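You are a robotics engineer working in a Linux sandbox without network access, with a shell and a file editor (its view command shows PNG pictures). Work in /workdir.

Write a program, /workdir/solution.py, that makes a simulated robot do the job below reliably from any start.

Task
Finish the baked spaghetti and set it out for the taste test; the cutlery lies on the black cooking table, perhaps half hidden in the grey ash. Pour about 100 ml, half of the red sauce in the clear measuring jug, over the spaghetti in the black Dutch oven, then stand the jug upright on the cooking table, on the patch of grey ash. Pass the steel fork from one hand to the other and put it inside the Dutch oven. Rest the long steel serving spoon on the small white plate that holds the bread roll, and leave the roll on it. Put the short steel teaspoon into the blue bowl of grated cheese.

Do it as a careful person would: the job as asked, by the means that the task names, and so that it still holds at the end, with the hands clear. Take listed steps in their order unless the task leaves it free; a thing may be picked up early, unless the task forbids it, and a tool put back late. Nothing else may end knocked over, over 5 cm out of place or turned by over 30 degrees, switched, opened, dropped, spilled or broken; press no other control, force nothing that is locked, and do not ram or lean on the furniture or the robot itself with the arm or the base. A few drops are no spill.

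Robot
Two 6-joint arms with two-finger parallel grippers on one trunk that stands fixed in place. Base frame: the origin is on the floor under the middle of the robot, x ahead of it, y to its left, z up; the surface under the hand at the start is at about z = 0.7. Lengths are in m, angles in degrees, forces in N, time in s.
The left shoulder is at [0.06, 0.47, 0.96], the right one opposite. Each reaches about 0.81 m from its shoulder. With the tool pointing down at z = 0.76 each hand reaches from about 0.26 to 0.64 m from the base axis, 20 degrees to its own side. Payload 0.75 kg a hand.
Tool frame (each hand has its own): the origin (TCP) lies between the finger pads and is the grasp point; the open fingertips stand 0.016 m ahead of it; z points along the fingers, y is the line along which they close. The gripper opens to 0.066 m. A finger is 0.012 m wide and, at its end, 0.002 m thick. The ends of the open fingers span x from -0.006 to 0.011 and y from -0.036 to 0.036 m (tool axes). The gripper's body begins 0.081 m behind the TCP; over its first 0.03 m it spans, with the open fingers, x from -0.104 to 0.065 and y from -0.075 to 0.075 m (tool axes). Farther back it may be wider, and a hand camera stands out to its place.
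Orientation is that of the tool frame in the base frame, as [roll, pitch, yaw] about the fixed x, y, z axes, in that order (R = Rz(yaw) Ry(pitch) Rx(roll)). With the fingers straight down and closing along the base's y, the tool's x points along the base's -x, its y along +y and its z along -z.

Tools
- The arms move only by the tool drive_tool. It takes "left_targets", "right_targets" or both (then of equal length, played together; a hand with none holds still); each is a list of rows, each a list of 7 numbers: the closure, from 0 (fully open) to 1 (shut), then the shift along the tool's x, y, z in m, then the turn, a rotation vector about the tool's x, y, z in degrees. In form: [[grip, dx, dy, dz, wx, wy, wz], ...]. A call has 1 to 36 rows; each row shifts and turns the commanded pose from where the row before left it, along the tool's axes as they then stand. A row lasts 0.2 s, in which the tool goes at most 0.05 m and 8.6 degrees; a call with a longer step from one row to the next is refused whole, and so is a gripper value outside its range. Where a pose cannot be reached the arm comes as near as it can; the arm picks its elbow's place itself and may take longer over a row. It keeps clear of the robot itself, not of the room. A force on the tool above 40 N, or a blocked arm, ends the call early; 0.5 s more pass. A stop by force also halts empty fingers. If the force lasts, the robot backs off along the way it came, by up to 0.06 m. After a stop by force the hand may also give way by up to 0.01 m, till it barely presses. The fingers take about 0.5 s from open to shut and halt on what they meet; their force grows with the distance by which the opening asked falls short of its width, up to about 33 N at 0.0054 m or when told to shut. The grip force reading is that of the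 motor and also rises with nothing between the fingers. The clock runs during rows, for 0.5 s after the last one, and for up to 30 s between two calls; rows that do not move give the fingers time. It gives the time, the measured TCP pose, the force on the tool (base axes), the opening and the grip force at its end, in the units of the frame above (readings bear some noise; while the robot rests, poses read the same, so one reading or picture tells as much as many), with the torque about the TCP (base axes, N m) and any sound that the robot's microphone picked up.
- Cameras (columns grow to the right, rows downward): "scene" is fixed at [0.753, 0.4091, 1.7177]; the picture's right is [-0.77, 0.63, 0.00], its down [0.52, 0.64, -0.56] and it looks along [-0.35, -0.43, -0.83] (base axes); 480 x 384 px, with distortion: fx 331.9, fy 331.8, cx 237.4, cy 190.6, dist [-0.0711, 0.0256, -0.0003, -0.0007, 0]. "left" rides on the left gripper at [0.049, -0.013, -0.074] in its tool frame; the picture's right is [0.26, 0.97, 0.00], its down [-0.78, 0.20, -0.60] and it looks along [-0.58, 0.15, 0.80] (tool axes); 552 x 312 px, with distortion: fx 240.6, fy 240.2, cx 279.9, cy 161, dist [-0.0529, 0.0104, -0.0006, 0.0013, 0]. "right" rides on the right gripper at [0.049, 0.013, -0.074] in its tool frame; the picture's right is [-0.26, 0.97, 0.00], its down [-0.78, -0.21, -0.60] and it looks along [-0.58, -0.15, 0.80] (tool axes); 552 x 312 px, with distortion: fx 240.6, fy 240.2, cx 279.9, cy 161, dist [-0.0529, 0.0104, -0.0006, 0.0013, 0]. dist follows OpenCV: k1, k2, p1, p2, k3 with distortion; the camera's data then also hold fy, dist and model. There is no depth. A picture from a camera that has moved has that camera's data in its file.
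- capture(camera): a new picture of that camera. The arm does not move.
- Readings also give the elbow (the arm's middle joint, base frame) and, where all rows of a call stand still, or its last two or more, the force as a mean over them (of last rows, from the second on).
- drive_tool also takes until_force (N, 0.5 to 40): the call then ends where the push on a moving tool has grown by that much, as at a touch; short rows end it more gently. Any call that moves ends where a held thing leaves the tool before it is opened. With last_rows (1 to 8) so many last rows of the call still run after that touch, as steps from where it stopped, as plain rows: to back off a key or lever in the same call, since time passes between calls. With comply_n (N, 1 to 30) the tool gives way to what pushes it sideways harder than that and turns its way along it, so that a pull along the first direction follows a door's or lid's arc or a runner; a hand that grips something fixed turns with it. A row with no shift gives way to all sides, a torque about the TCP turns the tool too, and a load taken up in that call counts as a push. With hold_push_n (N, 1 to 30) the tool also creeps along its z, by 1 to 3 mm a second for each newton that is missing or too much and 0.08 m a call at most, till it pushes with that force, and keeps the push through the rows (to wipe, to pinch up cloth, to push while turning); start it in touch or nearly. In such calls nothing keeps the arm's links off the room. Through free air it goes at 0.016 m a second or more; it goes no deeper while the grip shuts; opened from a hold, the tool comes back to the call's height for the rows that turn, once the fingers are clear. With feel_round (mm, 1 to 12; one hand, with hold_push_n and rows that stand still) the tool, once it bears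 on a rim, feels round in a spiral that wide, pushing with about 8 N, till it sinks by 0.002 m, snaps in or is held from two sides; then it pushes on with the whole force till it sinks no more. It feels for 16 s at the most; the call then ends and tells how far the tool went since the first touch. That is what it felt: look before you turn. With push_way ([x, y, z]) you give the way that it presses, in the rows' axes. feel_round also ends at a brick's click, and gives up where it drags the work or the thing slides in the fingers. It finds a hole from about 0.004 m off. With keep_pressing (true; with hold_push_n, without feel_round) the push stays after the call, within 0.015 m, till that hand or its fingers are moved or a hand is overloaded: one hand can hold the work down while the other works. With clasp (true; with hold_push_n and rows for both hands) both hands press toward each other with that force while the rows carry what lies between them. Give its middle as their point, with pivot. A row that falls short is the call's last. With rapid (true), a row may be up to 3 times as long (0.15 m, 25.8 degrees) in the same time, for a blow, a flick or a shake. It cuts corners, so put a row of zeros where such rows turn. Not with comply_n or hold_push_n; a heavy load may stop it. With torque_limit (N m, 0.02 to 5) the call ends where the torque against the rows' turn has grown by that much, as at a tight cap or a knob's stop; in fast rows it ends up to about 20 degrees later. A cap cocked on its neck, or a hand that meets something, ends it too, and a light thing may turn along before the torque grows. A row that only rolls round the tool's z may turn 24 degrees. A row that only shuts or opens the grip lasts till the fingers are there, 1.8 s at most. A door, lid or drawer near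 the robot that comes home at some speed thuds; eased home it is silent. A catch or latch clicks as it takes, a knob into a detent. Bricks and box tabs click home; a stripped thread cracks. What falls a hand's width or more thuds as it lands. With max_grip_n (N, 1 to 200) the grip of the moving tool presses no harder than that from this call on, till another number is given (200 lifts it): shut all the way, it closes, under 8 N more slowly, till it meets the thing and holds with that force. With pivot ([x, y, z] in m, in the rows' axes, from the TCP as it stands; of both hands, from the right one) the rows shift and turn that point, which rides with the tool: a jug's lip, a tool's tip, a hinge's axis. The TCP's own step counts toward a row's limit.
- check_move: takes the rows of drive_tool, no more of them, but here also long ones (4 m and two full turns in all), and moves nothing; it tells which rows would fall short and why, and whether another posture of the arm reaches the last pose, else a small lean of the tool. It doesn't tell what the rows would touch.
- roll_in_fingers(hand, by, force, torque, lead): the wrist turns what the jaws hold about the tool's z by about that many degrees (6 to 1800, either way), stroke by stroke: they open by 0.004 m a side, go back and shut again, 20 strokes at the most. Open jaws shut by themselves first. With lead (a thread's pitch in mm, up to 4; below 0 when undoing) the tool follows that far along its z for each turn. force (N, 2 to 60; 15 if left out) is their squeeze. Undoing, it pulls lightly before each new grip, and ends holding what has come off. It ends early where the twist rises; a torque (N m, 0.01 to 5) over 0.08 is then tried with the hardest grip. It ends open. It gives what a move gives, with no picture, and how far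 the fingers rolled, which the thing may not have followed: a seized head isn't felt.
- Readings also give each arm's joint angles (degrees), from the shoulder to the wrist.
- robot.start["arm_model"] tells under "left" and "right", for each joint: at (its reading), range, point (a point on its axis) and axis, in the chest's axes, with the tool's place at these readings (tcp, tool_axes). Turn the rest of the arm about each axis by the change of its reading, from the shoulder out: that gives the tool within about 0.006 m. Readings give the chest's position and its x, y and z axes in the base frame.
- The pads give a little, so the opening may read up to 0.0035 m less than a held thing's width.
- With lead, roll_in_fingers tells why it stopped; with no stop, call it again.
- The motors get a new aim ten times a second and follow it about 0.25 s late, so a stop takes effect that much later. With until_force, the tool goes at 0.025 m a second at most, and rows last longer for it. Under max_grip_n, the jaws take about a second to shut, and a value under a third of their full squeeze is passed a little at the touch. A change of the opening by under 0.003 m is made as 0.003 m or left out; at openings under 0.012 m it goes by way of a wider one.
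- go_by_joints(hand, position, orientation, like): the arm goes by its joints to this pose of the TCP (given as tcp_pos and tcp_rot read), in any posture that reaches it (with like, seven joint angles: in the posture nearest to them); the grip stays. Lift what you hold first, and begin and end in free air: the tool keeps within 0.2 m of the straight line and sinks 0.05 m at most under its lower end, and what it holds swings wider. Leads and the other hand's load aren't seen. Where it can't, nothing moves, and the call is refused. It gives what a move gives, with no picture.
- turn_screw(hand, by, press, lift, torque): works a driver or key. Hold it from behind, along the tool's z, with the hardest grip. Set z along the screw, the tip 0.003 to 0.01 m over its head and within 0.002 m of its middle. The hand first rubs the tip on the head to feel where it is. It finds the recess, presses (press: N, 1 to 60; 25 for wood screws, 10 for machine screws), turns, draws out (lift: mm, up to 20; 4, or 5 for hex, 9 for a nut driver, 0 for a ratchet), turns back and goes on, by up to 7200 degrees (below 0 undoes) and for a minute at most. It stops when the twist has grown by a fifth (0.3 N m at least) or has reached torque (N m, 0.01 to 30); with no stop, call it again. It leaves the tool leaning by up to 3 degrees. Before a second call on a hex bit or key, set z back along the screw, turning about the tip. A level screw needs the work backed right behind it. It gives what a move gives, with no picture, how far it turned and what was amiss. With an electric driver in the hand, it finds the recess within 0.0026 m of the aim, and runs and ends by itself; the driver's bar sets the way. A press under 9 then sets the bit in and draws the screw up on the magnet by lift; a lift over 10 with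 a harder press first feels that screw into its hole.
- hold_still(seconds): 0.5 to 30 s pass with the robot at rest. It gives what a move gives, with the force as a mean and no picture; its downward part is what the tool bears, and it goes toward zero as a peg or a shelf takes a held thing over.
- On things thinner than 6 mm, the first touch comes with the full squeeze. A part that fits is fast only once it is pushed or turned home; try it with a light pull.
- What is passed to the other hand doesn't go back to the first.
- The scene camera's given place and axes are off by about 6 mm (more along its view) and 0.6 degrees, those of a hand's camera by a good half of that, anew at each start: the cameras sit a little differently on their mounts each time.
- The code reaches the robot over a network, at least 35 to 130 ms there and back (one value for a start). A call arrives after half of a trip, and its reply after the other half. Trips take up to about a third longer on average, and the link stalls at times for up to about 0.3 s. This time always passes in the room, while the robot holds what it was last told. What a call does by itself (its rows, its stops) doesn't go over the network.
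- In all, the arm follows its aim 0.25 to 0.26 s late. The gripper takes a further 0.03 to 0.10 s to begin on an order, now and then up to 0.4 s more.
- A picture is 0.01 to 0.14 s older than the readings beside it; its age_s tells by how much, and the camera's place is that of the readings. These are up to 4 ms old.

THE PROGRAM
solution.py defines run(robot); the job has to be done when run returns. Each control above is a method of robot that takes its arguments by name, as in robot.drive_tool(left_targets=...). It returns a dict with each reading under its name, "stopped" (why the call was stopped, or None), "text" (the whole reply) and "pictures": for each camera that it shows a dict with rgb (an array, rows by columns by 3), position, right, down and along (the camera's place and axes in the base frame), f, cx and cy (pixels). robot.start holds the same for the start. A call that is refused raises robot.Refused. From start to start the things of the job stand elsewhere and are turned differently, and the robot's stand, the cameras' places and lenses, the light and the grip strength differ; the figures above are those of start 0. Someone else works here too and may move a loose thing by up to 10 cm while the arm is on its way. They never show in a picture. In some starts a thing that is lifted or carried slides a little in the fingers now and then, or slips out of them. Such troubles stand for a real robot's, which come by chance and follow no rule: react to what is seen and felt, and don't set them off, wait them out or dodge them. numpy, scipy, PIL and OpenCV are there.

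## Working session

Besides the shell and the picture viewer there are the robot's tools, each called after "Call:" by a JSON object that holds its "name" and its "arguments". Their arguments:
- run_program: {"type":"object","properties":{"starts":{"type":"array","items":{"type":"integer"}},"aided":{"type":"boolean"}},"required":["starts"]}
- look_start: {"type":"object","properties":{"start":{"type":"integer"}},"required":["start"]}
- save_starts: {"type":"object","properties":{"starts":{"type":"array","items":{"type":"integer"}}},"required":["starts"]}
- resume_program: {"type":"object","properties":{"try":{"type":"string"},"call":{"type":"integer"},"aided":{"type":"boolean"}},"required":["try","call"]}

Start 0 reads:
clock: 0.0
left_tcp_pos: [0.2987, 0.1919, 1.1399]
left_tcp_rot: [179.6, -0.3, -179.9]
left_force: [1.4, -0.1, 0.5]
left_ft_torque: [0.02, 0.04, -0.02]
left_gripper_width: 0.066
left_grip_force: 0.1
left_joint angles: [49.4, 4.0, 0.0, 69.7, 0.0, 106.8, 49.4]
left_elbow: [0.1121, 0.409, 1.2549]
right_tcp_pos: [0.3428, -0.0871, 1.0455]
right_tcp_rot: [-179.4, -0.4, -179.9]
right_force: [0.4, -0.3, 0.3]
right_ft_torque: [0.0, 0.02, -0.02]
right_gripper_width: 0.066
right_grip_force: 0.0
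right_joint angles: [53.6, 25.1, 0.0, 57.5, -0.1, 98.2, 53.4]
right_elbow: [0.168, -0.324, 1.207]
chest position: [-0.0002, -0.0001, 0.96]
chest axes: [[1.0, 0.0, 0.0], [0.0, 1.0, 0.0], [0.0, 0.0, 1.0]]
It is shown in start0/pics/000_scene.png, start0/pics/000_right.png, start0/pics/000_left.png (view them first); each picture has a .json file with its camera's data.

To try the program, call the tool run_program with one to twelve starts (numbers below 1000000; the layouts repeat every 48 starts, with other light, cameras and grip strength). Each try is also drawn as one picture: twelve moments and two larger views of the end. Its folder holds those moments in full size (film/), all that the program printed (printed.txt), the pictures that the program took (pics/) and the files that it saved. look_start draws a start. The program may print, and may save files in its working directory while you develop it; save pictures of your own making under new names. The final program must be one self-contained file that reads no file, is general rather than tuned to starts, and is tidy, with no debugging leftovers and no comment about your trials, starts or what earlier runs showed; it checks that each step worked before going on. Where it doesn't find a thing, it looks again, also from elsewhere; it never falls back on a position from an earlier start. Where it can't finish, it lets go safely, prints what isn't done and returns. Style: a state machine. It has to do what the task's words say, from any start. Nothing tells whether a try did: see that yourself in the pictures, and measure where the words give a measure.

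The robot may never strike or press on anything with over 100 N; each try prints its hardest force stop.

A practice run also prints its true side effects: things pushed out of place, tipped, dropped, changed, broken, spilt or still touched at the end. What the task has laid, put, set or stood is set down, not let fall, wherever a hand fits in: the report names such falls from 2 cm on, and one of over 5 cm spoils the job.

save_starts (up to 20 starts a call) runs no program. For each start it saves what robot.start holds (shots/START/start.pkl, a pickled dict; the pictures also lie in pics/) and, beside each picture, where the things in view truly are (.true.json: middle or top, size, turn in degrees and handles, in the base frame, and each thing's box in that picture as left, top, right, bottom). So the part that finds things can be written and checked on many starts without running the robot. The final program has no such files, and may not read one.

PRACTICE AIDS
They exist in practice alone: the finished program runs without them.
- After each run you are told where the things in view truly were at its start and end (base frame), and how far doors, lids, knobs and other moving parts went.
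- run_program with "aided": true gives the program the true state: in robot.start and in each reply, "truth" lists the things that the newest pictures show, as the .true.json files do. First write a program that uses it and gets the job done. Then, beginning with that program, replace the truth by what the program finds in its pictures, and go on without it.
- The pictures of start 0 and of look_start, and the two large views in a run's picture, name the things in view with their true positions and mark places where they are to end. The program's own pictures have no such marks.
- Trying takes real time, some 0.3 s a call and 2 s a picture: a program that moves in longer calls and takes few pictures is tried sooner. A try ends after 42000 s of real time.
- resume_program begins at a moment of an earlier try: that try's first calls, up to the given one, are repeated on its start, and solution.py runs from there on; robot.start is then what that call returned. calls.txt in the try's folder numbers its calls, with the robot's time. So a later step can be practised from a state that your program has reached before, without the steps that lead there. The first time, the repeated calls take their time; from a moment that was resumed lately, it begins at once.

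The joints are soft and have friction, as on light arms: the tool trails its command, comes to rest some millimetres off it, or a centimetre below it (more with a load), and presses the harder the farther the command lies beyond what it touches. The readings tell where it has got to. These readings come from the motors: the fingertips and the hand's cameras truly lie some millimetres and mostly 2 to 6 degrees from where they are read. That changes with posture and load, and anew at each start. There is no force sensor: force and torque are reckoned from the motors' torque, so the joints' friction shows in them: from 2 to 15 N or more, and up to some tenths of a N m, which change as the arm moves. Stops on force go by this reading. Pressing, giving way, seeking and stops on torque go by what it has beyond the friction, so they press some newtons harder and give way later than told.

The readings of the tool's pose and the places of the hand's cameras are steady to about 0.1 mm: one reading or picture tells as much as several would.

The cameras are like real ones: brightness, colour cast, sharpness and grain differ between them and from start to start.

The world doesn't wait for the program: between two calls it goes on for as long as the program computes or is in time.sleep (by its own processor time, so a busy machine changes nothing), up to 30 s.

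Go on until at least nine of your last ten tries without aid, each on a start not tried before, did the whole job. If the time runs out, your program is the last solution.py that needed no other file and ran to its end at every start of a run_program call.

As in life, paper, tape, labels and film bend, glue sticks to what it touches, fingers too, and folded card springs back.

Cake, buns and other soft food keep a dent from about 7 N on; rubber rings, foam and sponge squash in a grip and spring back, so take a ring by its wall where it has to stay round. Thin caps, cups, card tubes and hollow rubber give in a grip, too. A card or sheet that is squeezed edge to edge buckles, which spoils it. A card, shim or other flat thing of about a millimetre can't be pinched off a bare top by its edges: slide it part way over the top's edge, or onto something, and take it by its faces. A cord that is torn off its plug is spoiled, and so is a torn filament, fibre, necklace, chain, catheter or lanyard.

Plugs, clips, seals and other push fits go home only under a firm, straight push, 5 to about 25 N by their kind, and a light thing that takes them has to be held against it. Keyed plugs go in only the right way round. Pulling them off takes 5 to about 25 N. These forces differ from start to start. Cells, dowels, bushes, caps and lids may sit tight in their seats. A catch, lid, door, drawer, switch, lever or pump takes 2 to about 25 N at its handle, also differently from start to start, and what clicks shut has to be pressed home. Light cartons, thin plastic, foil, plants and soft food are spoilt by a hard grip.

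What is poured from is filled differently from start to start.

```bash
cd /workdir; ls -laR . | head -50; cat start0/pics/*.json; nproc; free -g; python3 -c "import cv2, scipy, numpy; print(cv2.__version__, scipy.__version__, numpy.__version__)"; pip list 2>/dev/null
```

```text
.:
total 16
drwxr-xr-x  4 agent agent 4096 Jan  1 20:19 .
drwxr-xr-x 22 root  root  4096 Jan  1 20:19 ..
drwxr-xr-x  2 agent agent 4096 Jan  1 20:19 pics
drwxr-xr-x  3 agent agent 4096 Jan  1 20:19 start0

./pics:
total 8
drwxr-xr-x 2 agent agent 4096 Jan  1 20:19 .
drwxr-xr-x 4 agent agent 4096 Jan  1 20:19 ..

./start0:
total 12
drwxr-xr-x 3 agent agent 4096 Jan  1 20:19 .
drwxr-xr-x 4 agent agent 4096 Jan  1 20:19 ..
drwxr-xr-x 2 agent agent 4096 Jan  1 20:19 pics

./start0/pics:
total 880
drwxr-xr-x 2 agent agent   4096 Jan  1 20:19 .
drwxr-xr-x 3 agent agent   4096 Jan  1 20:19 ..
-rw-r--r-- 1 agent agent    275 Jan  1  1970 000_left.json
-rw-r--r-- 1 agent agent 290082 Jan  1  1970 000_left.png
-rw-r--r-- 1 agent agent    279 Jan  1  1970 000_right.json
-rw-r--r-- 1 agent agent 271664 Jan  1  1970 000_right.png
-rw-r--r-- 1 agent agent    277 Jan  1  1970 000_scene.json
-rw-r--r-- 1 agent agent 314638 Jan  1  1970 000_scene.png
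{"position": [0.2499, 0.1782, 1.2146], "right": [-0.2566, 0.9665, 0.0079], "down": [0.778, 0.2018, 0.595], "along": [0.5735, 0.1587, -0.8037], "f": 240.6, "cx": 279.9, "cy": 161.0, "fy": 240.2, "dist": [-0.0529, 0.0104, -0.0006, 0.0013, 0], "model": "radial", "age_s": 0.029}{"position": [0.2948, -0.0728, 1.1199], "right": [0.2545, 0.967, -0.0119], "down": [0.7795, -0.1977, 0.5944], "along": [0.5724, -0.1606, -0.8041], "f": 240.6, "cx": 279.9, "cy": 161.0, "fy": 240.2, "dist": [-0.0529, 0.0104, -0.0006, 0.0013, 0], "model": "radial", "age_s": 0.027}{"position": [0.753, 0.4091, 1.7177], "right": [-0.7747, 0.6324, 0.0], "down": [0.5238, 0.6416, -0.5603], "along": [-0.3543, -0.4341, -0.8283], "f": 331.9, "cx": 237.4, "cy": 190.6, "fy": 331.8, "dist": [-0.0711, 0.0256, -0.0003, -0.0007, 0], "model": "radial", "age_s": 0.047}2
               total        used        free      shared  buff/cache   available
Mem:               3           0           3           0           0           3
Swap:              0           0           0
4.12.0 1.16.1 2.3.5
```

View /workdir/start0/pics/000_scene.png

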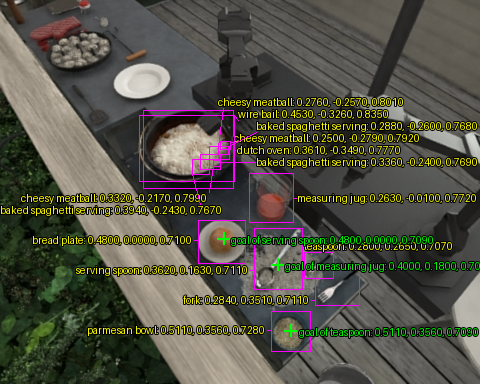

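View /workdir/start0/pics/000_right.png

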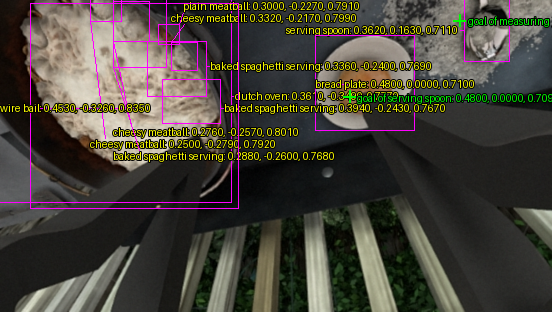

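View /workdir/start0/pics/000_left.png

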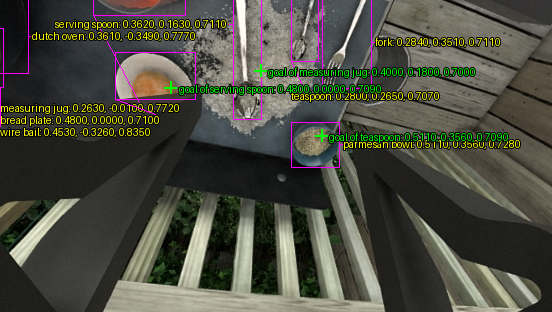

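Call:
{"name": "save_starts", "arguments": {"starts": [0,1,2,3,4,5,6,7,8,9,10,11,12,13,14,15,16,17,18,19]}}

```text
shots/0: start.pkl, pics/000_scene.true.json, pics/000_right.true.json, pics/000_left.true.json
shots/1: start.pkl, pics/000_scene.true.json, pics/000_right.true.json, pics/000_left.true.json
shots/2: start.pkl, pics/000_scene.true.json, pics/000_right.true.json, pics/000_left.true.json
shots/3: start.pkl, pics/000_scene.true.json, pics/000_right.true.json, pics/000_left.true.json
shots/4: start.pkl, pics/000_scene.true.json, pics/000_right.true.json, pics/000_left.true.json
shots/5: start.pkl, pics/000_scene.true.json, pics/000_right.true.json, pics/000_left.true.json
shots/6: start.pkl, pics/000_scene.true.json, pics/000_right.true.json, pics/000_left.true.json
shots/7: start.pkl, pics/000_scene.true.json, pics/000_right.true.json, pics/000_left.true.json
shots/8: start.pkl, pics/000_scene.true.json, pics/000_right.true.json, pics/000_left.true.json
shots/9: start.pkl, pics/000_scene.true.json, pics/000_right.true.json, pics/000_left.true.json
shots/10: start.pkl, pics/000_scene.true.json, pics/000_right.true.json, pics/000_left.true.json
shots/11: start.pkl, pics/000_scene.true.json, pics/000_right.true.json, pics/000_left.true.json
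shots/12: start.pkl, pics/000_scene.true.json, pics/000_right.true.json, pics/000_left.true.json
shots/13: start.pkl, pics/000_scene.true.json, pics/000_right.true.json, pics/000_left.true.json
shots/14: start.pkl, pics/000_scene.true.json, pics/000_right.true.json, pics/000_left.true.json
shots/15: start.pkl, pics/000_scene.true.json, pics/000_right.true.json, pics/000_left.true.json
shots/16: start.pkl, pics/000_scene.true.json, pics/000_right.true.json, pics/000_left.true.json
shots/17: start.pkl, pics/000_scene.true.json, pics/000_right.true.json, pics/000_left.true.json
shots/18: start.pkl, pics/000_scene.true.json, pics/000_right.true.json, pics/000_left.true.json
shots/19: start.pkl, pics/000_scene.true.json, pics/000_right.true.json, pics/000_left.true.json
```

Call:
{"name": "save_starts", "arguments": {"starts": [20,21,22,23,24,25,26,27,28,29,30,31,32,33,34,35,36,37,38,39]}}

```text
shots/20: start.pkl, pics/000_scene.true.json, pics/000_right.true.json, pics/000_left.true.json
shots/21: start.pkl, pics/000_scene.true.json, pics/000_right.true.json, pics/000_left.true.json
shots/22: start.pkl, pics/000_scene.true.json, pics/000_right.true.json, pics/000_left.true.json
shots/23: start.pkl, pics/000_scene.true.json, pics/000_right.true.json, pics/000_left.true.json
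shots/24: start.pkl, pics/000_scene.true.json, pics/000_right.true.json, pics/000_left.true.json
shots/25: start.pkl, pics/000_scene.true.json, pics/000_right.true.json, pics/000_left.true.json
shots/26: start.pkl, pics/000_scene.true.json, pics/000_right.true.json, pics/000_left.true.json
shots/27: start.pkl, pics/000_scene.true.json, pics/000_right.true.json, pics/000_left.true.json
shots/28: start.pkl, pics/000_scene.true.json, pics/000_right.true.json, pics/000_left.true.json
shots/29: start.pkl, pics/000_scene.true.json, pics/000_right.true.json, pics/000_left.true.json
shots/30: start.pkl, pics/000_scene.true.json, pics/000_right.true.json, pics/000_left.true.json
shots/31: start.pkl, pics/000_scene.true.json, pics/000_right.true.json, pics/000_left.true.json
shots/32: start.pkl, pics/000_scene.true.json, pics/000_right.true.json, pics/000_left.true.json
shots/33: start.pkl, pics/000_scene.true.json, pics/000_right.true.json, pics/000_left.true.json
shots/34: start.pkl, pics/000_scene.true.json, pics/000_right.true.json, pics/000_left.true.json
shots/35: start.pkl, pics/000_scene.true.json, pics/000_right.true.json, pics/000_left.true.json
shots/36: start.pkl, pics/000_scene.true.json, pics/000_right.true.json, pics/000_left.true.json
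shots/37: start.pkl, pics/000_scene.true.json, pics/000_right.true.json, pics/000_left.true.json
shots/38: start.pkl, pics/000_scene.true.json, pics/000_right.true.json, pics/000_left.true.json
shots/39: start.pkl, pics/000_scene.true.json, pics/000_right.true.json, pics/000_left.true.json
```

Call:
{"name": "save_starts", "arguments": {"starts": [40,41,42,43,44,45,46,47]}}

```text
shots/40: start.pkl, pics/000_scene.true.json, pics/000_right.true.json, pics/000_left.true.json
shots/41: start.pkl, pics/000_scene.true.json, pics/000_right.true.json, pics/000_left.true.json
shots/42: start.pkl, pics/000_scene.true.json, pics/000_right.true.json, pics/000_left.true.json
shots/43: start.pkl, pics/000_scene.true.json, pics/000_right.true.json, pics/000_left.true.json
shots/44: start.pkl, pics/000_scene.true.json, pics/000_right.true.json, pics/000_left.true.json
shots/45: start.pkl, pics/000_scene.true.json, pics/000_right.true.json, pics/000_left.true.json
shots/46: start.pkl, pics/000_scene.true.json, pics/000_right.true.json, pics/000_left.true.json
shots/47: start.pkl, pics/000_scene.true.json, pics/000_right.true.json, pics/000_left.true.json
```

```bash
cd /workdir; ls -R shots/0; cat shots/0/pics/000_scene.true.json; echo; python3 -c "
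import pickle
d=pickle.load(open('shots/0/start.pkl','rb'))
for k,v in d.items():
    if k=='pictures':
        for c,p in v.items():
            print(c,{kk:(vv if kk!='rgb' else vv.shape) for kk,vv in p.items()})
    else: print(k,repr(v))
"
```

```text
shots/0:
pics
start.pkl

shots/0/pics:
000_left.json
000_left.png
000_left.true.json
000_right.json
000_right.png
000_right.true.json
000_scene.json
000_scene.png
000_scene.true.json
{"time_s": 0.0, "things": [{"name": "measuring jug", "centre": [0.263, -0.01, 0.772], "size": [0.173, 0.12, 0.145], "yaw": -81.0, "tilt": 0, "foot_top_z": [0.7, 0.845], "handles": [[0.276, -0.09, 0.78]], "box": [249, 173, 293, 222]}, {"name": "dutch oven", "centre": [0.361, -0.349, 0.777], "size": [0.38, 0.326, 0.153], "yaw": -74.0, "tilt": 0, "foot_top_z": [0.7, 0.853], "handles": [[0.413, -0.519, 0.835], [0.317, -0.177, 0.835]], "box": [143, 110, 233, 188]}, {"name": "cooking table coal spot", "top": [0.4, 0.18, 0.7], "size": [0.4, 0.34], "yaw": -90.0}, {"name": "fork", "centre": [0.284, 0.351, 0.711], "size": [0.195, 0.025, 0.022], "yaw": -3.0, "tilt": 0, "foot_top_z": [0.7, 0.722], "handles": [[0.257, 0.353, 0.707]], "box": [315, 268, 359, 305]}, {"name": "serving spoon", "centre": [0.362, 0.163, 0.711], "size": [0.268, 0.057, 0.021], "yaw": 14.0, "tilt": 0, "foot_top_z": [0.7, 0.722], "handles": [[0.326, 0.154, 0.71]], "box": [254, 228, 302, 289]}, {"name": "bread plate", "centre": [0.48, 0.0, 0.71], "size": [0.16, 0.158, 0.02], "yaw": -90.0, "tilt": 0, "foot_top_z": [0.7, 0.72], "box": [198, 220, 245, 263]}, {"name": "teaspoon", "centre": [0.28, 0.265, 0.707], "size": [0.14, 0.029, 0.014], "yaw": 0.0, "tilt": 0, "foot_top_z": [0.7, 0.714], "handles": [[0.261, 0.265, 0.707]], "box": [304, 252, 333, 278]}, {"name": "parmesan bowl", "centre":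 [0.511, 0.356, 0.728], "size": [0.108, 0.105, 0.056], "yaw": -50.0, "tilt": 0, "foot_top_z": [0.7, 0.756], "box": [271, 311, 310, 351]}, {"name": "cheesy meatball", "centre": [0.332, -0.217, 0.799], "corners": [[0.348, -0.216, 0.794], [0.327, -0.203, 0.807], [0.317, -0.227, 0.798], [0.337, -0.234, 0.797]], "top_z": 0.815, "box": [213, 160, 220, 166]}, {"name": "plain meatball", "centre": [0.3, -0.227, 0.791], "corners": [[0.314, -0.228, 0.792], [0.301, -0.213, 0.79], [0.288, -0.234, 0.793], [0.303, -0.24, 0.789]], "top_z": 0.802}, {"name": "cheesy meatball", "centre": [0.276, -0.257, 0.801], "corners": [[0.294, -0.25, 0.795], [0.266, -0.242, 0.8], [0.257, -0.268, 0.8], [0.274, -0.276, 0.802]], "top_z": 0.818, "box": [218, 146, 228, 154]}, {"name": "baked spaghetti serving", "centre": [0.336, -0.24, 0.769], "corners": [[0.349, -0.277, 0.75], [0.365, -0.213, 0.743], [0.3, -0.217, 0.776], [0.329, -0.275, 0.77]], "top_z": 0.797, "box": [200, 154, 220, 169]}, {"name": "baked spaghetti serving", "centre": [0.394, -0.243, 0.767], "corners": [[0.43, -0.227, 0.777], [0.379, -0.204, 0.769], [0.367, -0.269, 0.743], [0.397, -0.276, 0.753]], "top_z": 0.797, "box": [192, 159, 209, 174]}, {"name": "cheesy meatball", "centre": [0.25, -0.279, 0.792], "corners": [[0.27, -0.277, 0.792], [0.244, -0.261, 0.794], [0.232, -0.281, 0.793], [0.254, -0.297, 0.792]], "top_z": 0.807, "box": [220, 141, 230, 149]}, {"name": "baked spaghetti serving", "centre": [0.288, -0.26, 0.768], "corners": [[0.32, -0.273, 0.742], [0.285, -0.225, 0.777], [0.251, -0.253, 0.775], [0.301, -0.292, 0.743]], "top_z": 0.796, "box": [209, 146, 229, 159]}, {"name": "wire bail", "centre": [0.453, -0.326, 0.835], "handles": [[0.535, -0.307, 0.831]], "moves": "turns", "axis": [0.27, -0.96, 0.0], "pivot": [0.368, -0.347, 0.844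], "now": -0.0, "shut_open": [0.0, 90.0], "box": [139, 115, 234, 181]}]}
stopped None
text 'clock: 0.0\nleft_tcp_pos: [0.2987, 0.1919, 1.1399]\nleft_tcp_rot: [179.6, -0.3, -179.9]\nleft_force: [1.4, -0.1, 0.5]\nleft_ft_torque: [0.02, 0.04, -0.02]\nleft_gripper_width: 0.066\nleft_grip_force: 0.1\nleft_joint angles: [49.4, 4.0, 0.0, 69.7, 0.0, 106.8, 49.4]\nleft_elbow: [0.1121, 0.409, 1.2549]\nright_tcp_pos: [0.3428, -0.0871, 1.0455]\nright_tcp_rot: [-179.4, -0.4, -179.9]\nright_force: [0.4, -0.3, 0.3]\nright_ft_torque: [0.0, 0.02, -0.02]\nright_gripper_width: 0.066\nright_grip_force: 0.0\nright_joint angles: [53.6, 25.1, 0.0, 57.5, -0.1, 98.2, 53.4]\nright_elbow: [0.168, -0.324, 1.207]\nchest position: [-0.0002, -0.0001, 0.96]\nchest axes: [[1.0, 0.0, 0.0], [0.0, 1.0, 0.0], [0.0, 0.0, 1.0]]'
clock 0.0
left_tcp_pos [0.2987, 0.1919, 1.1399]
left_tcp_rot [179.6, -0.3, -179.9]
left_force [1.4, -0.1, 0.5]
left_ft_torque [0.02, 0.04, -0.02]
left_gripper_width 0.066
left_grip_force 0.1
left_joint angles [49.4, 4.0, 0.0, 69.7, 0.0, 106.8, 49.4]
left_elbow [0.1121, 0.409, 1.2549]
right_tcp_pos [0.3428, -0.0871, 1.0455]
right_tcp_rot [-179.4, -0.4, -179.9]
right_force [0.4, -0.3, 0.3]
right_ft_torque [0.0, 0.02, -0.02]
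right_gripper_width 0.066
right_grip_force 0.0
right_joint angles [53.6, 25.1, 0.0, 57.5, -0.1, 98.2, 53.4]
right_elbow [0.168, -0.324, 1.207]
chest position [-0.0002, -0.0001, 0.96]
chest axes [[1.0, 0.0, 0.0], [0.0, 1.0, 0.0], [0.0, 0.0, 1.0]]
scene {'position': array([0.753 , 0.4091, 1.7177]), 'right': array([-0.7747,  0.6324,  0.    ]), 'down': array([ 0.5238,  0.6416, -0.5603]), 'along': array([-0.3543, -0.4341, -0.8283]), 'f': 331.9, 'cx': 237.4, 'cy': 190.6, 'fy': 331.8, 'dist': array([-0.0711,  0.0256, -0.0003, -0.0007,  0.    ]), 'model': 'radial', 'age_s': 0.047, 'rgb': (384, 480, 3)}
right {'position': array([ 0.2948, -0.0728,  1.1199]), 'right': array([ 0.2545,  0.967 , -0.0119]), 'down': array([ 0.7795, -0.1977,  0.5944]), 'along': array([ 0.5724, -0.1606, -0.8041]), 'f': 240.6, 'cx': 279.9, 'cy': 161.0, 'fy': 240.2, 'dist': array([-0.0529,  0.0104, -0.0006,  0.0013,  0.    ]), 'model': 'radial', 'age_s': 0.027, 'rgb': (312, 552, 3)}
left {'position': array([0.2499, 0.1782, 1.2146]), 'right': array([-0.2566,  0.9665,  0.0079]), 'down': array([0.778 , 0.2018, 0.595 ]), 'along': array([ 0.5735,  0.1587, -0.8037]), 'f': 240.6, 'cx': 279.9, 'cy': 161.0, 'fy': 240.2, 'dist': array([-0.0529,  0.0104, -0.0006,  0.0013,  0.    ]), 'model': 'radial', 'age_s': 0.029, 'rgb': (312, 552, 3)}
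arm_model {'left': {'at': [49.39, 4.01, 0.0, 69.65, -0.02, 106.85, 49.39], 'range': [[-175.0, 175.0], [-104.0, 70.0], [0.0, 0.0], [2.0, 178.0], [-175.0, 175.0], [-105.0, 126.0], [-175.0, 175.0]], 'point': [[0.06, 0.47, -0.048], [0.06, 0.47, 0.0], [0.06, 0.47, 0.0], [0.1123, 0.409, 0.2951], [0.2372, 0.2633, 0.3514], [0.2997, 0.1905, 0.3795], [0.2991, 0.1912, 0.2748]], 'axis': [[0.0, 0.0, -1.0], [0.7591, 0.651, 0.0], [0.0, 0.0, 0.0], [0.7591, 0.651, 0.0], [-0.6246, 0.7284, -0.2814], [0.759, 0.651, 0.0004], [0.0054, -0.0069, 1.0]], 'slides': [False, False, False, False, False, False, False], 'tcp': [0.2987, 0.1918, 0.1798], 'tool_axes': [[-1.0, -0.001, 0.0046], [-0.0009, 1.0, 0.0069], [-0.0046, 0.0069, -1.0]]}, 'right': {'at': [53.56, 25.06, 0.0, 57.52, -0.05, 98.15, 53.39], 'range': [[-175.0, 175.0], [-104.0, 70.0], [0.0, 0.0], [2.0, 178.0], [-175.0, 175.0], [-105.0, 126.0], [-175.0, 175.0]], 'point': [[0.06, -0.47, -0.0481], [0.06, -0.47, 0.0], [0.06, -0.47, 0.0], [0.1675, -0.3244, 0.2465], [0.2853, -0.1648, 0.2723], [0.3442, -0.0851, 0.2853], [0.3435, -0.0862, 0.1805]], 'axis': [[0.0, 0.0, 1.0], [-0.8045, 0.594, 0.0], [0.0, 0.0, 0.0], [-0.8045, 0.594, 0.0], [0.589, 0.7977, 0.1291], [-0.8044, 0.5941, -0.0009], [-0.0069, -0.0109, -0.9999]], 'slides': [False, False, False, False, False, False, False], 'tcp': [0.3429, -0.0872, 0.0855], 'tool_axes': [[-1.0, -0.0019, 0.0062], [-0.002, 0.9999, -0.0109], [-0.0061, -0.0109, -0.9999]]}}
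```

```bash
cd /workdir; mkdir -p dev; cat > dev/layouts.py <<'E'
import json,pickle,numpy as np
names=['measuring jug','dutch oven','cooking table coal spot','fork','serving spoon','bread plate','teaspoon','parmesan bowl','wire bail']
for s in range(48):
    T={}
    for c in ['left','right','scene']:
        for t in json.load(open(f'shots/{s}/pics/000_{c}.true.json'))['things']:
            T[t['name']]=t
    out=f'{s:2d} '
    for n in names:
        if n in T:
            t=T[n]; c=t.get('centre',t.get('top'))
            y=t.get('yaw',0)
            if 'handles' in t and n!='dutch oven':
                h=np.array(t['handles'][0])-c
                y=np.degrees(np.arctan2(h[1],h[0]))
            out+=f"{n.split()[-1][:4]}({c[0]:.2f},{c[1]:5.2f},{y:4.0f}) "
        else: out+=f"{n} MISSING "
    print(out, T['measuring jug']['foot_top_z'])
    others=set(T)-set(names)
E
python3 dev/layouts.py
python3 - <<'E'
import cv2,numpy as np
for k in range(4):
    ims=[cv2.imread(f'/workdir/shots/{s}/pics/000_scene.png') for s in range(12*k,12*k+12)]
    for i,im in enumerate(ims): cv2.putText(im,str(12*k+i),(5,25),0,0.8,(0,255,255),2)
    cv2.imwrite(f'/workdir/dev/m{k}.png',np.vstack([np.hstack(ims[4*r:4*r+4]) for r in range(3)]))
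E
```

```text
 0 jug(0.26,-0.01, -81) oven(0.36,-0.35, -74) spot(0.40, 0.18, -90) fork(0.28, 0.35, 176) spoo(0.36, 0.16,-166) plat(0.48, 0.00, -90) teas(0.28, 0.27, 180) bowl(0.51, 0.36, -50) bail(0.45,-0.33,  13)  [0.7, 0.845]
 1 jug(0.32,-0.03, 180) oven(0.45,-0.32, -13) spot(0.45, 0.18, -90) fork(0.33, 0.36, 163) spoo(0.48, 0.12,   0) plat(0.53, 0.00, -90) teas(0.31, 0.20,  -3) bowl(0.58, 0.23, -89) bail(0.48,-0.23,  73)  [0.7, 0.845]
 2 jug(0.33,-0.05,-174) oven(0.40,-0.33,   4) spot(0.45, 0.18, -90) fork(0.36, 0.33, 180) spoo(0.41, 0.11, 180) plat(0.53, 0.00, -90) teas(0.35, 0.25,   6) bowl(0.55, 0.26,  30) bail(0.40,-0.24,  91)  [0.7, 0.845]
 3 jug(0.32,-0.03, 180) oven(0.45,-0.33, 165) spot(0.45, 0.18, -90) fork(0.42, 0.31, -96) spoo(0.41, 0.11, 180) plat(0.53, 0.00, -90) teas(0.30, 0.24,-150) bowl(0.53, 0.30, -92) wire bail MISSING  [0.7, 0.845]
 4 jug(0.36,-0.03, 180) oven(0.50,-0.30,  13) spot(0.50, 0.18, -90) fork(0.40, 0.33,-176) spoo(0.42, 0.14, 177) plat(0.58, 0.00, -90) teas(0.39, 0.23, 180) bowl(0.58, 0.33, -60) bail(0.48,-0.21, 100)  [0.7, 0.845]
 5 jug(0.32,-0.03, 180) oven(0.45,-0.40, -85) spot(0.45, 0.18, -90) fork(0.36, 0.33, 180) spoo(0.41, 0.11, 180) plat(0.53, 0.00, -90) teas(0.32, 0.26, 156) bowl(0.58, 0.35, 176) wire bail MISSING  [0.7, 0.845]
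 6 jug(0.38,-0.02,-174) oven(0.49,-0.39,   8) spot(0.50, 0.18, -90) fork(0.41, 0.33, 180) spoo(0.46, 0.11, 180) plat(0.58, 0.00, -90) teas(0.46, 0.27, -15) bowl(0.62, 0.28,-154) bail(0.48,-0.30,  95)  [0.7, 0.845]
 7 jug(0.32,-0.03, 180) oven(0.41,-0.36, -13) spot(0.45, 0.18, -90) fork(0.33, 0.21,   0) spoo(0.41, 0.11, 180) plat(0.53, 0.00, -90) teas(0.39, 0.31, 129) bowl(0.53, 0.29,  88) bail(0.44,-0.27,  75)  [0.7, 0.845]
 8 jug(0.38,-0.01, -79) oven(0.50,-0.37,  -4) spot(0.50, 0.13, -90) fork(0.42, 0.33,-165) spoo(0.43, 0.14,  -3) plat(0.58,-0.05, -90) teas(0.39, 0.24, 171) bowl(0.60, 0.32, 176) bail(0.51,-0.28,  82)  [0.7, 0.845]
 9 jug(0.38,-0.05,-176) oven(0.46,-0.39,-179) spot(0.50, 0.13, -90) fork(0.43, 0.30,-170) spoo(0.46, 0.06, 180) plat(0.58,-0.05, -90) teas(0.40, 0.14,-168) bowl(0.63, 0.30, -77) wire bail MISSING  [0.7, 0.845]
10 jug(0.37, 0.04, 179) oven(0.50,-0.24,   4) spot(0.50, 0.23, -90) fork(0.37, 0.40, 138) spoo(0.46, 0.16, 180) plat(0.58, 0.05, -90) teas(0.38, 0.26, -15) bowl(0.57, 0.38, -27) bail(0.50,-0.14,  91)  [0.7, 0.845]
11 jug(0.32,-0.03, 180) oven(0.42,-0.34,  20) spot(0.45, 0.18, -90) fork(0.36, 0.35,  19) spoo(0.44, 0.15,  -8) plat(0.53, 0.00, -90) teas(0.42, 0.27,-177) bowl(0.59, 0.35, 148) bail(0.39,-0.24, 107)  [0.7, 0.845]
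12 jug(0.36,-0.03, 180) oven(0.50,-0.31, -95) spot(0.50, 0.18, -90) fork(0.50, 0.31, -98) spoo(0.46, 0.11, 180) plat(0.58, 0.00, -90) teas(0.41, 0.22, 131) bowl(0.60, 0.26,   2) wire bail MISSING  [0.7, 0.845]
13 jug(0.28,-0.00,  79) oven(0.39,-0.32, -83) spot(0.40, 0.18, -90) fork(0.31, 0.34,  17) spoo(0.32, 0.16,   5) plat(0.48, 0.00, -90) teas(0.27, 0.25,-165) bowl(0.54, 0.24,-113) wire bail MISSING  [0.7, 0.845]
14 jug(0.33,-0.03, -27) oven(0.44,-0.40,-179) spot(0.45, 0.18, -90) fork(0.33, 0.33,  10) spoo(0.40, 0.17,   8) plat(0.53, 0.00, -90) teas(0.33, 0.27, 180) bowl(0.53, 0.35, 157) wire bail MISSING  [0.7, 0.845]
15 jug(0.27,-0.03, 180) oven(0.41,-0.38, -29) spot(0.40, 0.18, -90) fork(0.33, 0.39, 180) spoo(0.36, 0.11, 180) plat(0.48, 0.00, -90) teas(0.39, 0.23, -81) bowl(0.50, 0.26,-113) bail(0.46,-0.29,  59)  [0.7, 0.845]
16 jug(0.34,-0.06,   5) oven(0.41,-0.35,   2) spot(0.45, 0.18, -90) fork(0.33, 0.36,-158) spoo(0.38, 0.14, 174) plat(0.53, 0.00, -90) teas(0.33, 0.27, 180) bowl(0.57, 0.29,  33) bail(0.41,-0.26,  89)  [0.7, 0.845]
17 jug(0.27,-0.03,-148) oven(0.38,-0.38,  91) spot(0.40, 0.18, -90) fork(0.40, 0.31, -86) spoo(0.46, 0.16,-175) plat(0.48, 0.00, -90) teas(0.25, 0.29,  66) bowl(0.51, 0.31,  -2) bail(0.28,-0.38, 178)  [0.7, 0.845]
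18 jug(0.32,-0.03, 180) oven(0.43,-0.27,   1) spot(0.45, 0.18, -90) fork(0.38, 0.37, 161) spoo(0.41, 0.11, 180) plat(0.53, 0.00, -90) teas(0.34, 0.24,-120) bowl(0.47, 0.21, -81) bail(0.43,-0.18,  88)  [0.7, 0.845]
19 jug(0.34, 0.04,   6) oven(0.43,-0.29,  94) spot(0.45, 0.23, -90) fork(0.35, 0.43, -15) spoo(0.44, 0.21, -17) plat(0.53, 0.05, -90) teas(0.40, 0.33, 180) bowl(0.57, 0.36,-112) bail(0.33,-0.29,-179)  [0.7, 0.845]
20 jug(0.32, 0.02, 180) oven(0.43,-0.26,   4) spot(0.45, 0.23, -90) fork(0.34, 0.43, 172) spoo(0.41, 0.16, 180) plat(0.53, 0.05, -90) teas(0.39, 0.28,-108) bowl(0.58, 0.31,-138) bail(0.42,-0.17,  91)  [0.7, 0.845]
21 jug(0.32, 0.02, 180) oven(0.44,-0.27,   5) spot(0.45, 0.23, -90) fork(0.37, 0.40, -28) spoo(0.41, 0.16, 180) plat(0.53, 0.05, -90) teas(0.41, 0.28,  24) bowl(0.56, 0.33, -18) bail(0.44,-0.18,  93)  [0.7, 0.845]
22 jug(0.33, 0.01,-166) oven(0.47,-0.35,  37) spot(0.45, 0.18, -90) fork(0.38, 0.35, -30) spoo(0.40, 0.14,   5) plat(0.53, 0.00, -90) teas(0.34, 0.22, 177) bowl(0.56, 0.36,  82) bail(0.41,-0.27, 124)  [0.7, 0.845]
23 jug(0.36,-0.08, 180) oven(0.52,-0.35,  94) spot(0.50, 0.13, -90) fork(0.37, 0.25,  59) spoo(0.46, 0.06, 180) plat(0.58,-0.05, -90) teas(0.42, 0.12,-177) bowl(0.62, 0.23,   8) bail(0.42,-0.36,-179)  [0.7, 0.845]
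24 jug(0.32,-0.08, 180) oven(0.42,-0.42,-107) spot(0.45, 0.13, -90) fork(0.36, 0.28, 180) spoo(0.41, 0.06, 180) plat(0.53,-0.05, -90) teas(0.39, 0.18, -62) bowl(0.57, 0.25, -68) wire bail MISSING  [0.7, 0.845]
25 jug(0.32,-0.08, 180) oven(0.38,-0.40, -96) spot(0.45, 0.13, -90) fork(0.37, 0.28,-176) spoo(0.41, 0.06, 180) plat(0.53,-0.05, -90) teas(0.34, 0.18,-165) bowl(0.57, 0.22, -56) wire bail MISSING  [0.7, 0.845]
26 jug(0.36,-0.03, 180) oven(0.49,-0.36, 179) spot(0.50, 0.18, -90) fork(0.40, 0.36, 156) spoo(0.46, 0.11, 180) plat(0.58, 0.00, -90) teas(0.41, 0.21, 165) bowl(0.60, 0.28,  51) wire bail MISSING  [0.7, 0.845]
27 jug(0.34, 0.06,-179) oven(0.41,-0.27,-162) spot(0.45, 0.23, -90) fork(0.38, 0.41, -30) spoo(0.42, 0.23,   6) plat(0.53, 0.05, -90) teas(0.33, 0.32, 180) bowl(0.58, 0.40, 138) wire bail MISSING  [0.7, 0.845]
28 jug(0.36,-0.08, 180) oven(0.47,-0.45, -17) spot(0.50, 0.13, -90) fork(0.34, 0.27,  80) spoo(0.57, 0.09,   5) plat(0.58,-0.05, -90) teas(0.46, 0.20,  28) bowl(0.64, 0.30, -53) bail(0.50,-0.36,  70)  [0.7, 0.845]
29 jug(0.32, 0.02, 180) oven(0.38,-0.30, -89) spot(0.45, 0.23, -90) fork(0.37, 0.41, -33) spoo(0.41, 0.16, 180) plat(0.53, 0.05, -90) teas(0.31, 0.28, -12) bowl(0.57, 0.28, -10) wire bail MISSING  [0.7, 0.845]
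30 jug(0.32,-0.00,  -1) oven(0.45,-0.31, -12) spot(0.45, 0.18, -90) fork(0.34, 0.38,   4) spoo(0.41, 0.11, 180) plat(0.53, 0.00, -90) teas(0.40, 0.23,-122) bowl(0.53, 0.33,   8) bail(0.47,-0.21,  75)  [0.7, 0.845]
31 jug(0.39,-0.01,   9) oven(0.51,-0.35,-128) spot(0.50, 0.18, -90) fork(0.43, 0.35,  -8) spoo(0.46, 0.11, 180) plat(0.58, 0.00, -90) teas(0.37, 0.24, -49) bowl(0.65, 0.27,  66) wire bail MISSING  [0.7, 0.845]
32 jug(0.37,-0.04, -91) oven(0.40,-0.38, -78) spot(0.45, 0.18, -90) fork(0.44, 0.37, 178) spoo(0.41, 0.11, 180) plat(0.53, 0.00, -90) teas(0.39, 0.24,  37) bowl(0.57, 0.27,  33) wire bail MISSING  [0.7, 0.845]
33 jug(0.37, 0.01, 103) oven(0.49,-0.37, -84) spot(0.50, 0.18, -90) fork(0.40, 0.39,   8) spoo(0.45, 0.17, 171) plat(0.58, 0.00, -90) teas(0.38, 0.27, 180) bowl(0.63, 0.36, -85) wire bail MISSING  [0.7, 0.845]
34 jug(0.32, 0.02, 180) oven(0.43,-0.29,  17) spot(0.45, 0.23, -90) fork(0.36, 0.42,-172) spoo(0.41, 0.16, 180) plat(0.53, 0.05, -90) teas(0.41, 0.27,-145) bowl(0.57, 0.39,-146) bail(0.40,-0.20, 104)  [0.7, 0.845]
35 jug(0.32,-0.03, 180) oven(0.46,-0.34,  71) spot(0.45, 0.18, -90) fork(0.32, 0.35,-176) spoo(0.49, 0.14,   5) plat(0.53, 0.00, -90) teas(0.39, 0.23,-165) bowl(0.57, 0.30, -56) bail(0.37,-0.30, 158)  [0.7, 0.845]
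36 jug(0.39, 0.02,  12) oven(0.47,-0.27, 177) spot(0.50, 0.23, -90) fork(0.39, 0.38,   2) spoo(0.44, 0.22,   2) plat(0.58, 0.05, -90) teas(0.45, 0.33, 177) bowl(0.61, 0.36,-173) wire bail MISSING  [0.7, 0.845]
37 jug(0.32,-0.03, 180) oven(0.46,-0.28,-178) spot(0.45, 0.18, -90) fork(0.35, 0.34, 167) spoo(0.41, 0.11, 180) plat(0.53, 0.00, -90) teas(0.31, 0.21, 159) bowl(0.57, 0.27, -40) wire bail MISSING  [0.7, 0.845]
38 jug(0.32,-0.03, 180) oven(0.45,-0.28, -90) spot(0.45, 0.18, -90) fork(0.38, 0.36, -22) spoo(0.41, 0.11, 180) plat(0.53, 0.00, -90) teas(0.41, 0.21, -35) bowl(0.57, 0.24, 179) wire bail MISSING  [0.7, 0.845]
39 jug(0.36,-0.03, 180) oven(0.52,-0.33,  88) spot(0.50, 0.18, -90) fork(0.39, 0.32, 176) spoo(0.46, 0.11, 180) plat(0.58, 0.00, -90) teas(0.36, 0.23, 165) bowl(0.60, 0.21,  99) bail(0.43,-0.32, 175)  [0.7, 0.845]
40 jug(0.34,-0.00,  -6) oven(0.39,-0.32,  80) spot(0.45, 0.18, -90) fork(0.45, 0.39,   8) spoo(0.41, 0.11, 180) plat(0.53, 0.00, -90) teas(0.40, 0.23, 159) bowl(0.56, 0.26,-167) bail(0.30,-0.30, 167)  [0.7, 0.845]
41 jug(0.35,-0.01,  87) oven(0.44,-0.39,  23) spot(0.45, 0.18, -90) fork(0.35, 0.34,-174) spoo(0.39, 0.14,   5) plat(0.53, 0.00, -90) teas(0.40, 0.26, -21) bowl(0.57, 0.33,  83) bail(0.40,-0.30, 110)  [0.7, 0.845]
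42 jug(0.39,-0.01,-163) oven(0.52,-0.34,  84) spot(0.50, 0.18, -90) fork(0.43, 0.32,  -8) spoo(0.49, 0.18,  -5) plat(0.58, 0.00, -90) teas(0.38, 0.27, 180) bowl(0.64, 0.32,-127) bail(0.42,-0.33, 172)  [0.7, 0.845]
43 jug(0.33,-0.02,-163) oven(0.42,-0.34, 168) spot(0.45, 0.18, -90) fork(0.32, 0.35,-156) spoo(0.41, 0.11, 180) plat(0.53, 0.00, -90) teas(0.34, 0.23, 150) bowl(0.52, 0.27,-130) wire bail MISSING  [0.7, 0.845]
44 jug(0.34, 0.02,   3) oven(0.47,-0.35, 146) spot(0.45, 0.18, -90) fork(0.36, 0.33, 180) spoo(0.40, 0.15,-177) plat(0.53, 0.00, -90) teas(0.33, 0.29,   0) bowl(0.59, 0.36,  -9) wire bail MISSING  [0.7, 0.845]
45 jug(0.32, 0.02, 180) oven(0.44,-0.26,-165) spot(0.45, 0.23, -90) fork(0.45, 0.42,  -8) spoo(0.41, 0.16, 180) plat(0.53, 0.05, -90) teas(0.41, 0.30, 122) bowl(0.53, 0.27, 109) wire bail MISSING  [0.7, 0.845]
46 jug(0.36, 0.02, 180) oven(0.49,-0.26, -83) spot(0.50, 0.23, -90) fork(0.41, 0.42,   4) spoo(0.41, 0.22, -12) plat(0.58, 0.05, -90) teas(0.38, 0.32, 180) bowl(0.62, 0.37, -46) wire bail MISSING  [0.7, 0.845]
47 jug(0.32,-0.03, 180) oven(0.46,-0.35,  12) spot(0.45, 0.18, -90) fork(0.32, 0.36,   0) spoo(0.41, 0.11, 180) plat(0.53, 0.00, -90) teas(0.36, 0.24, 150) bowl(0.59, 0.24, 174) bail(0.44,-0.25,  98)  [0.7, 0.845]
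```

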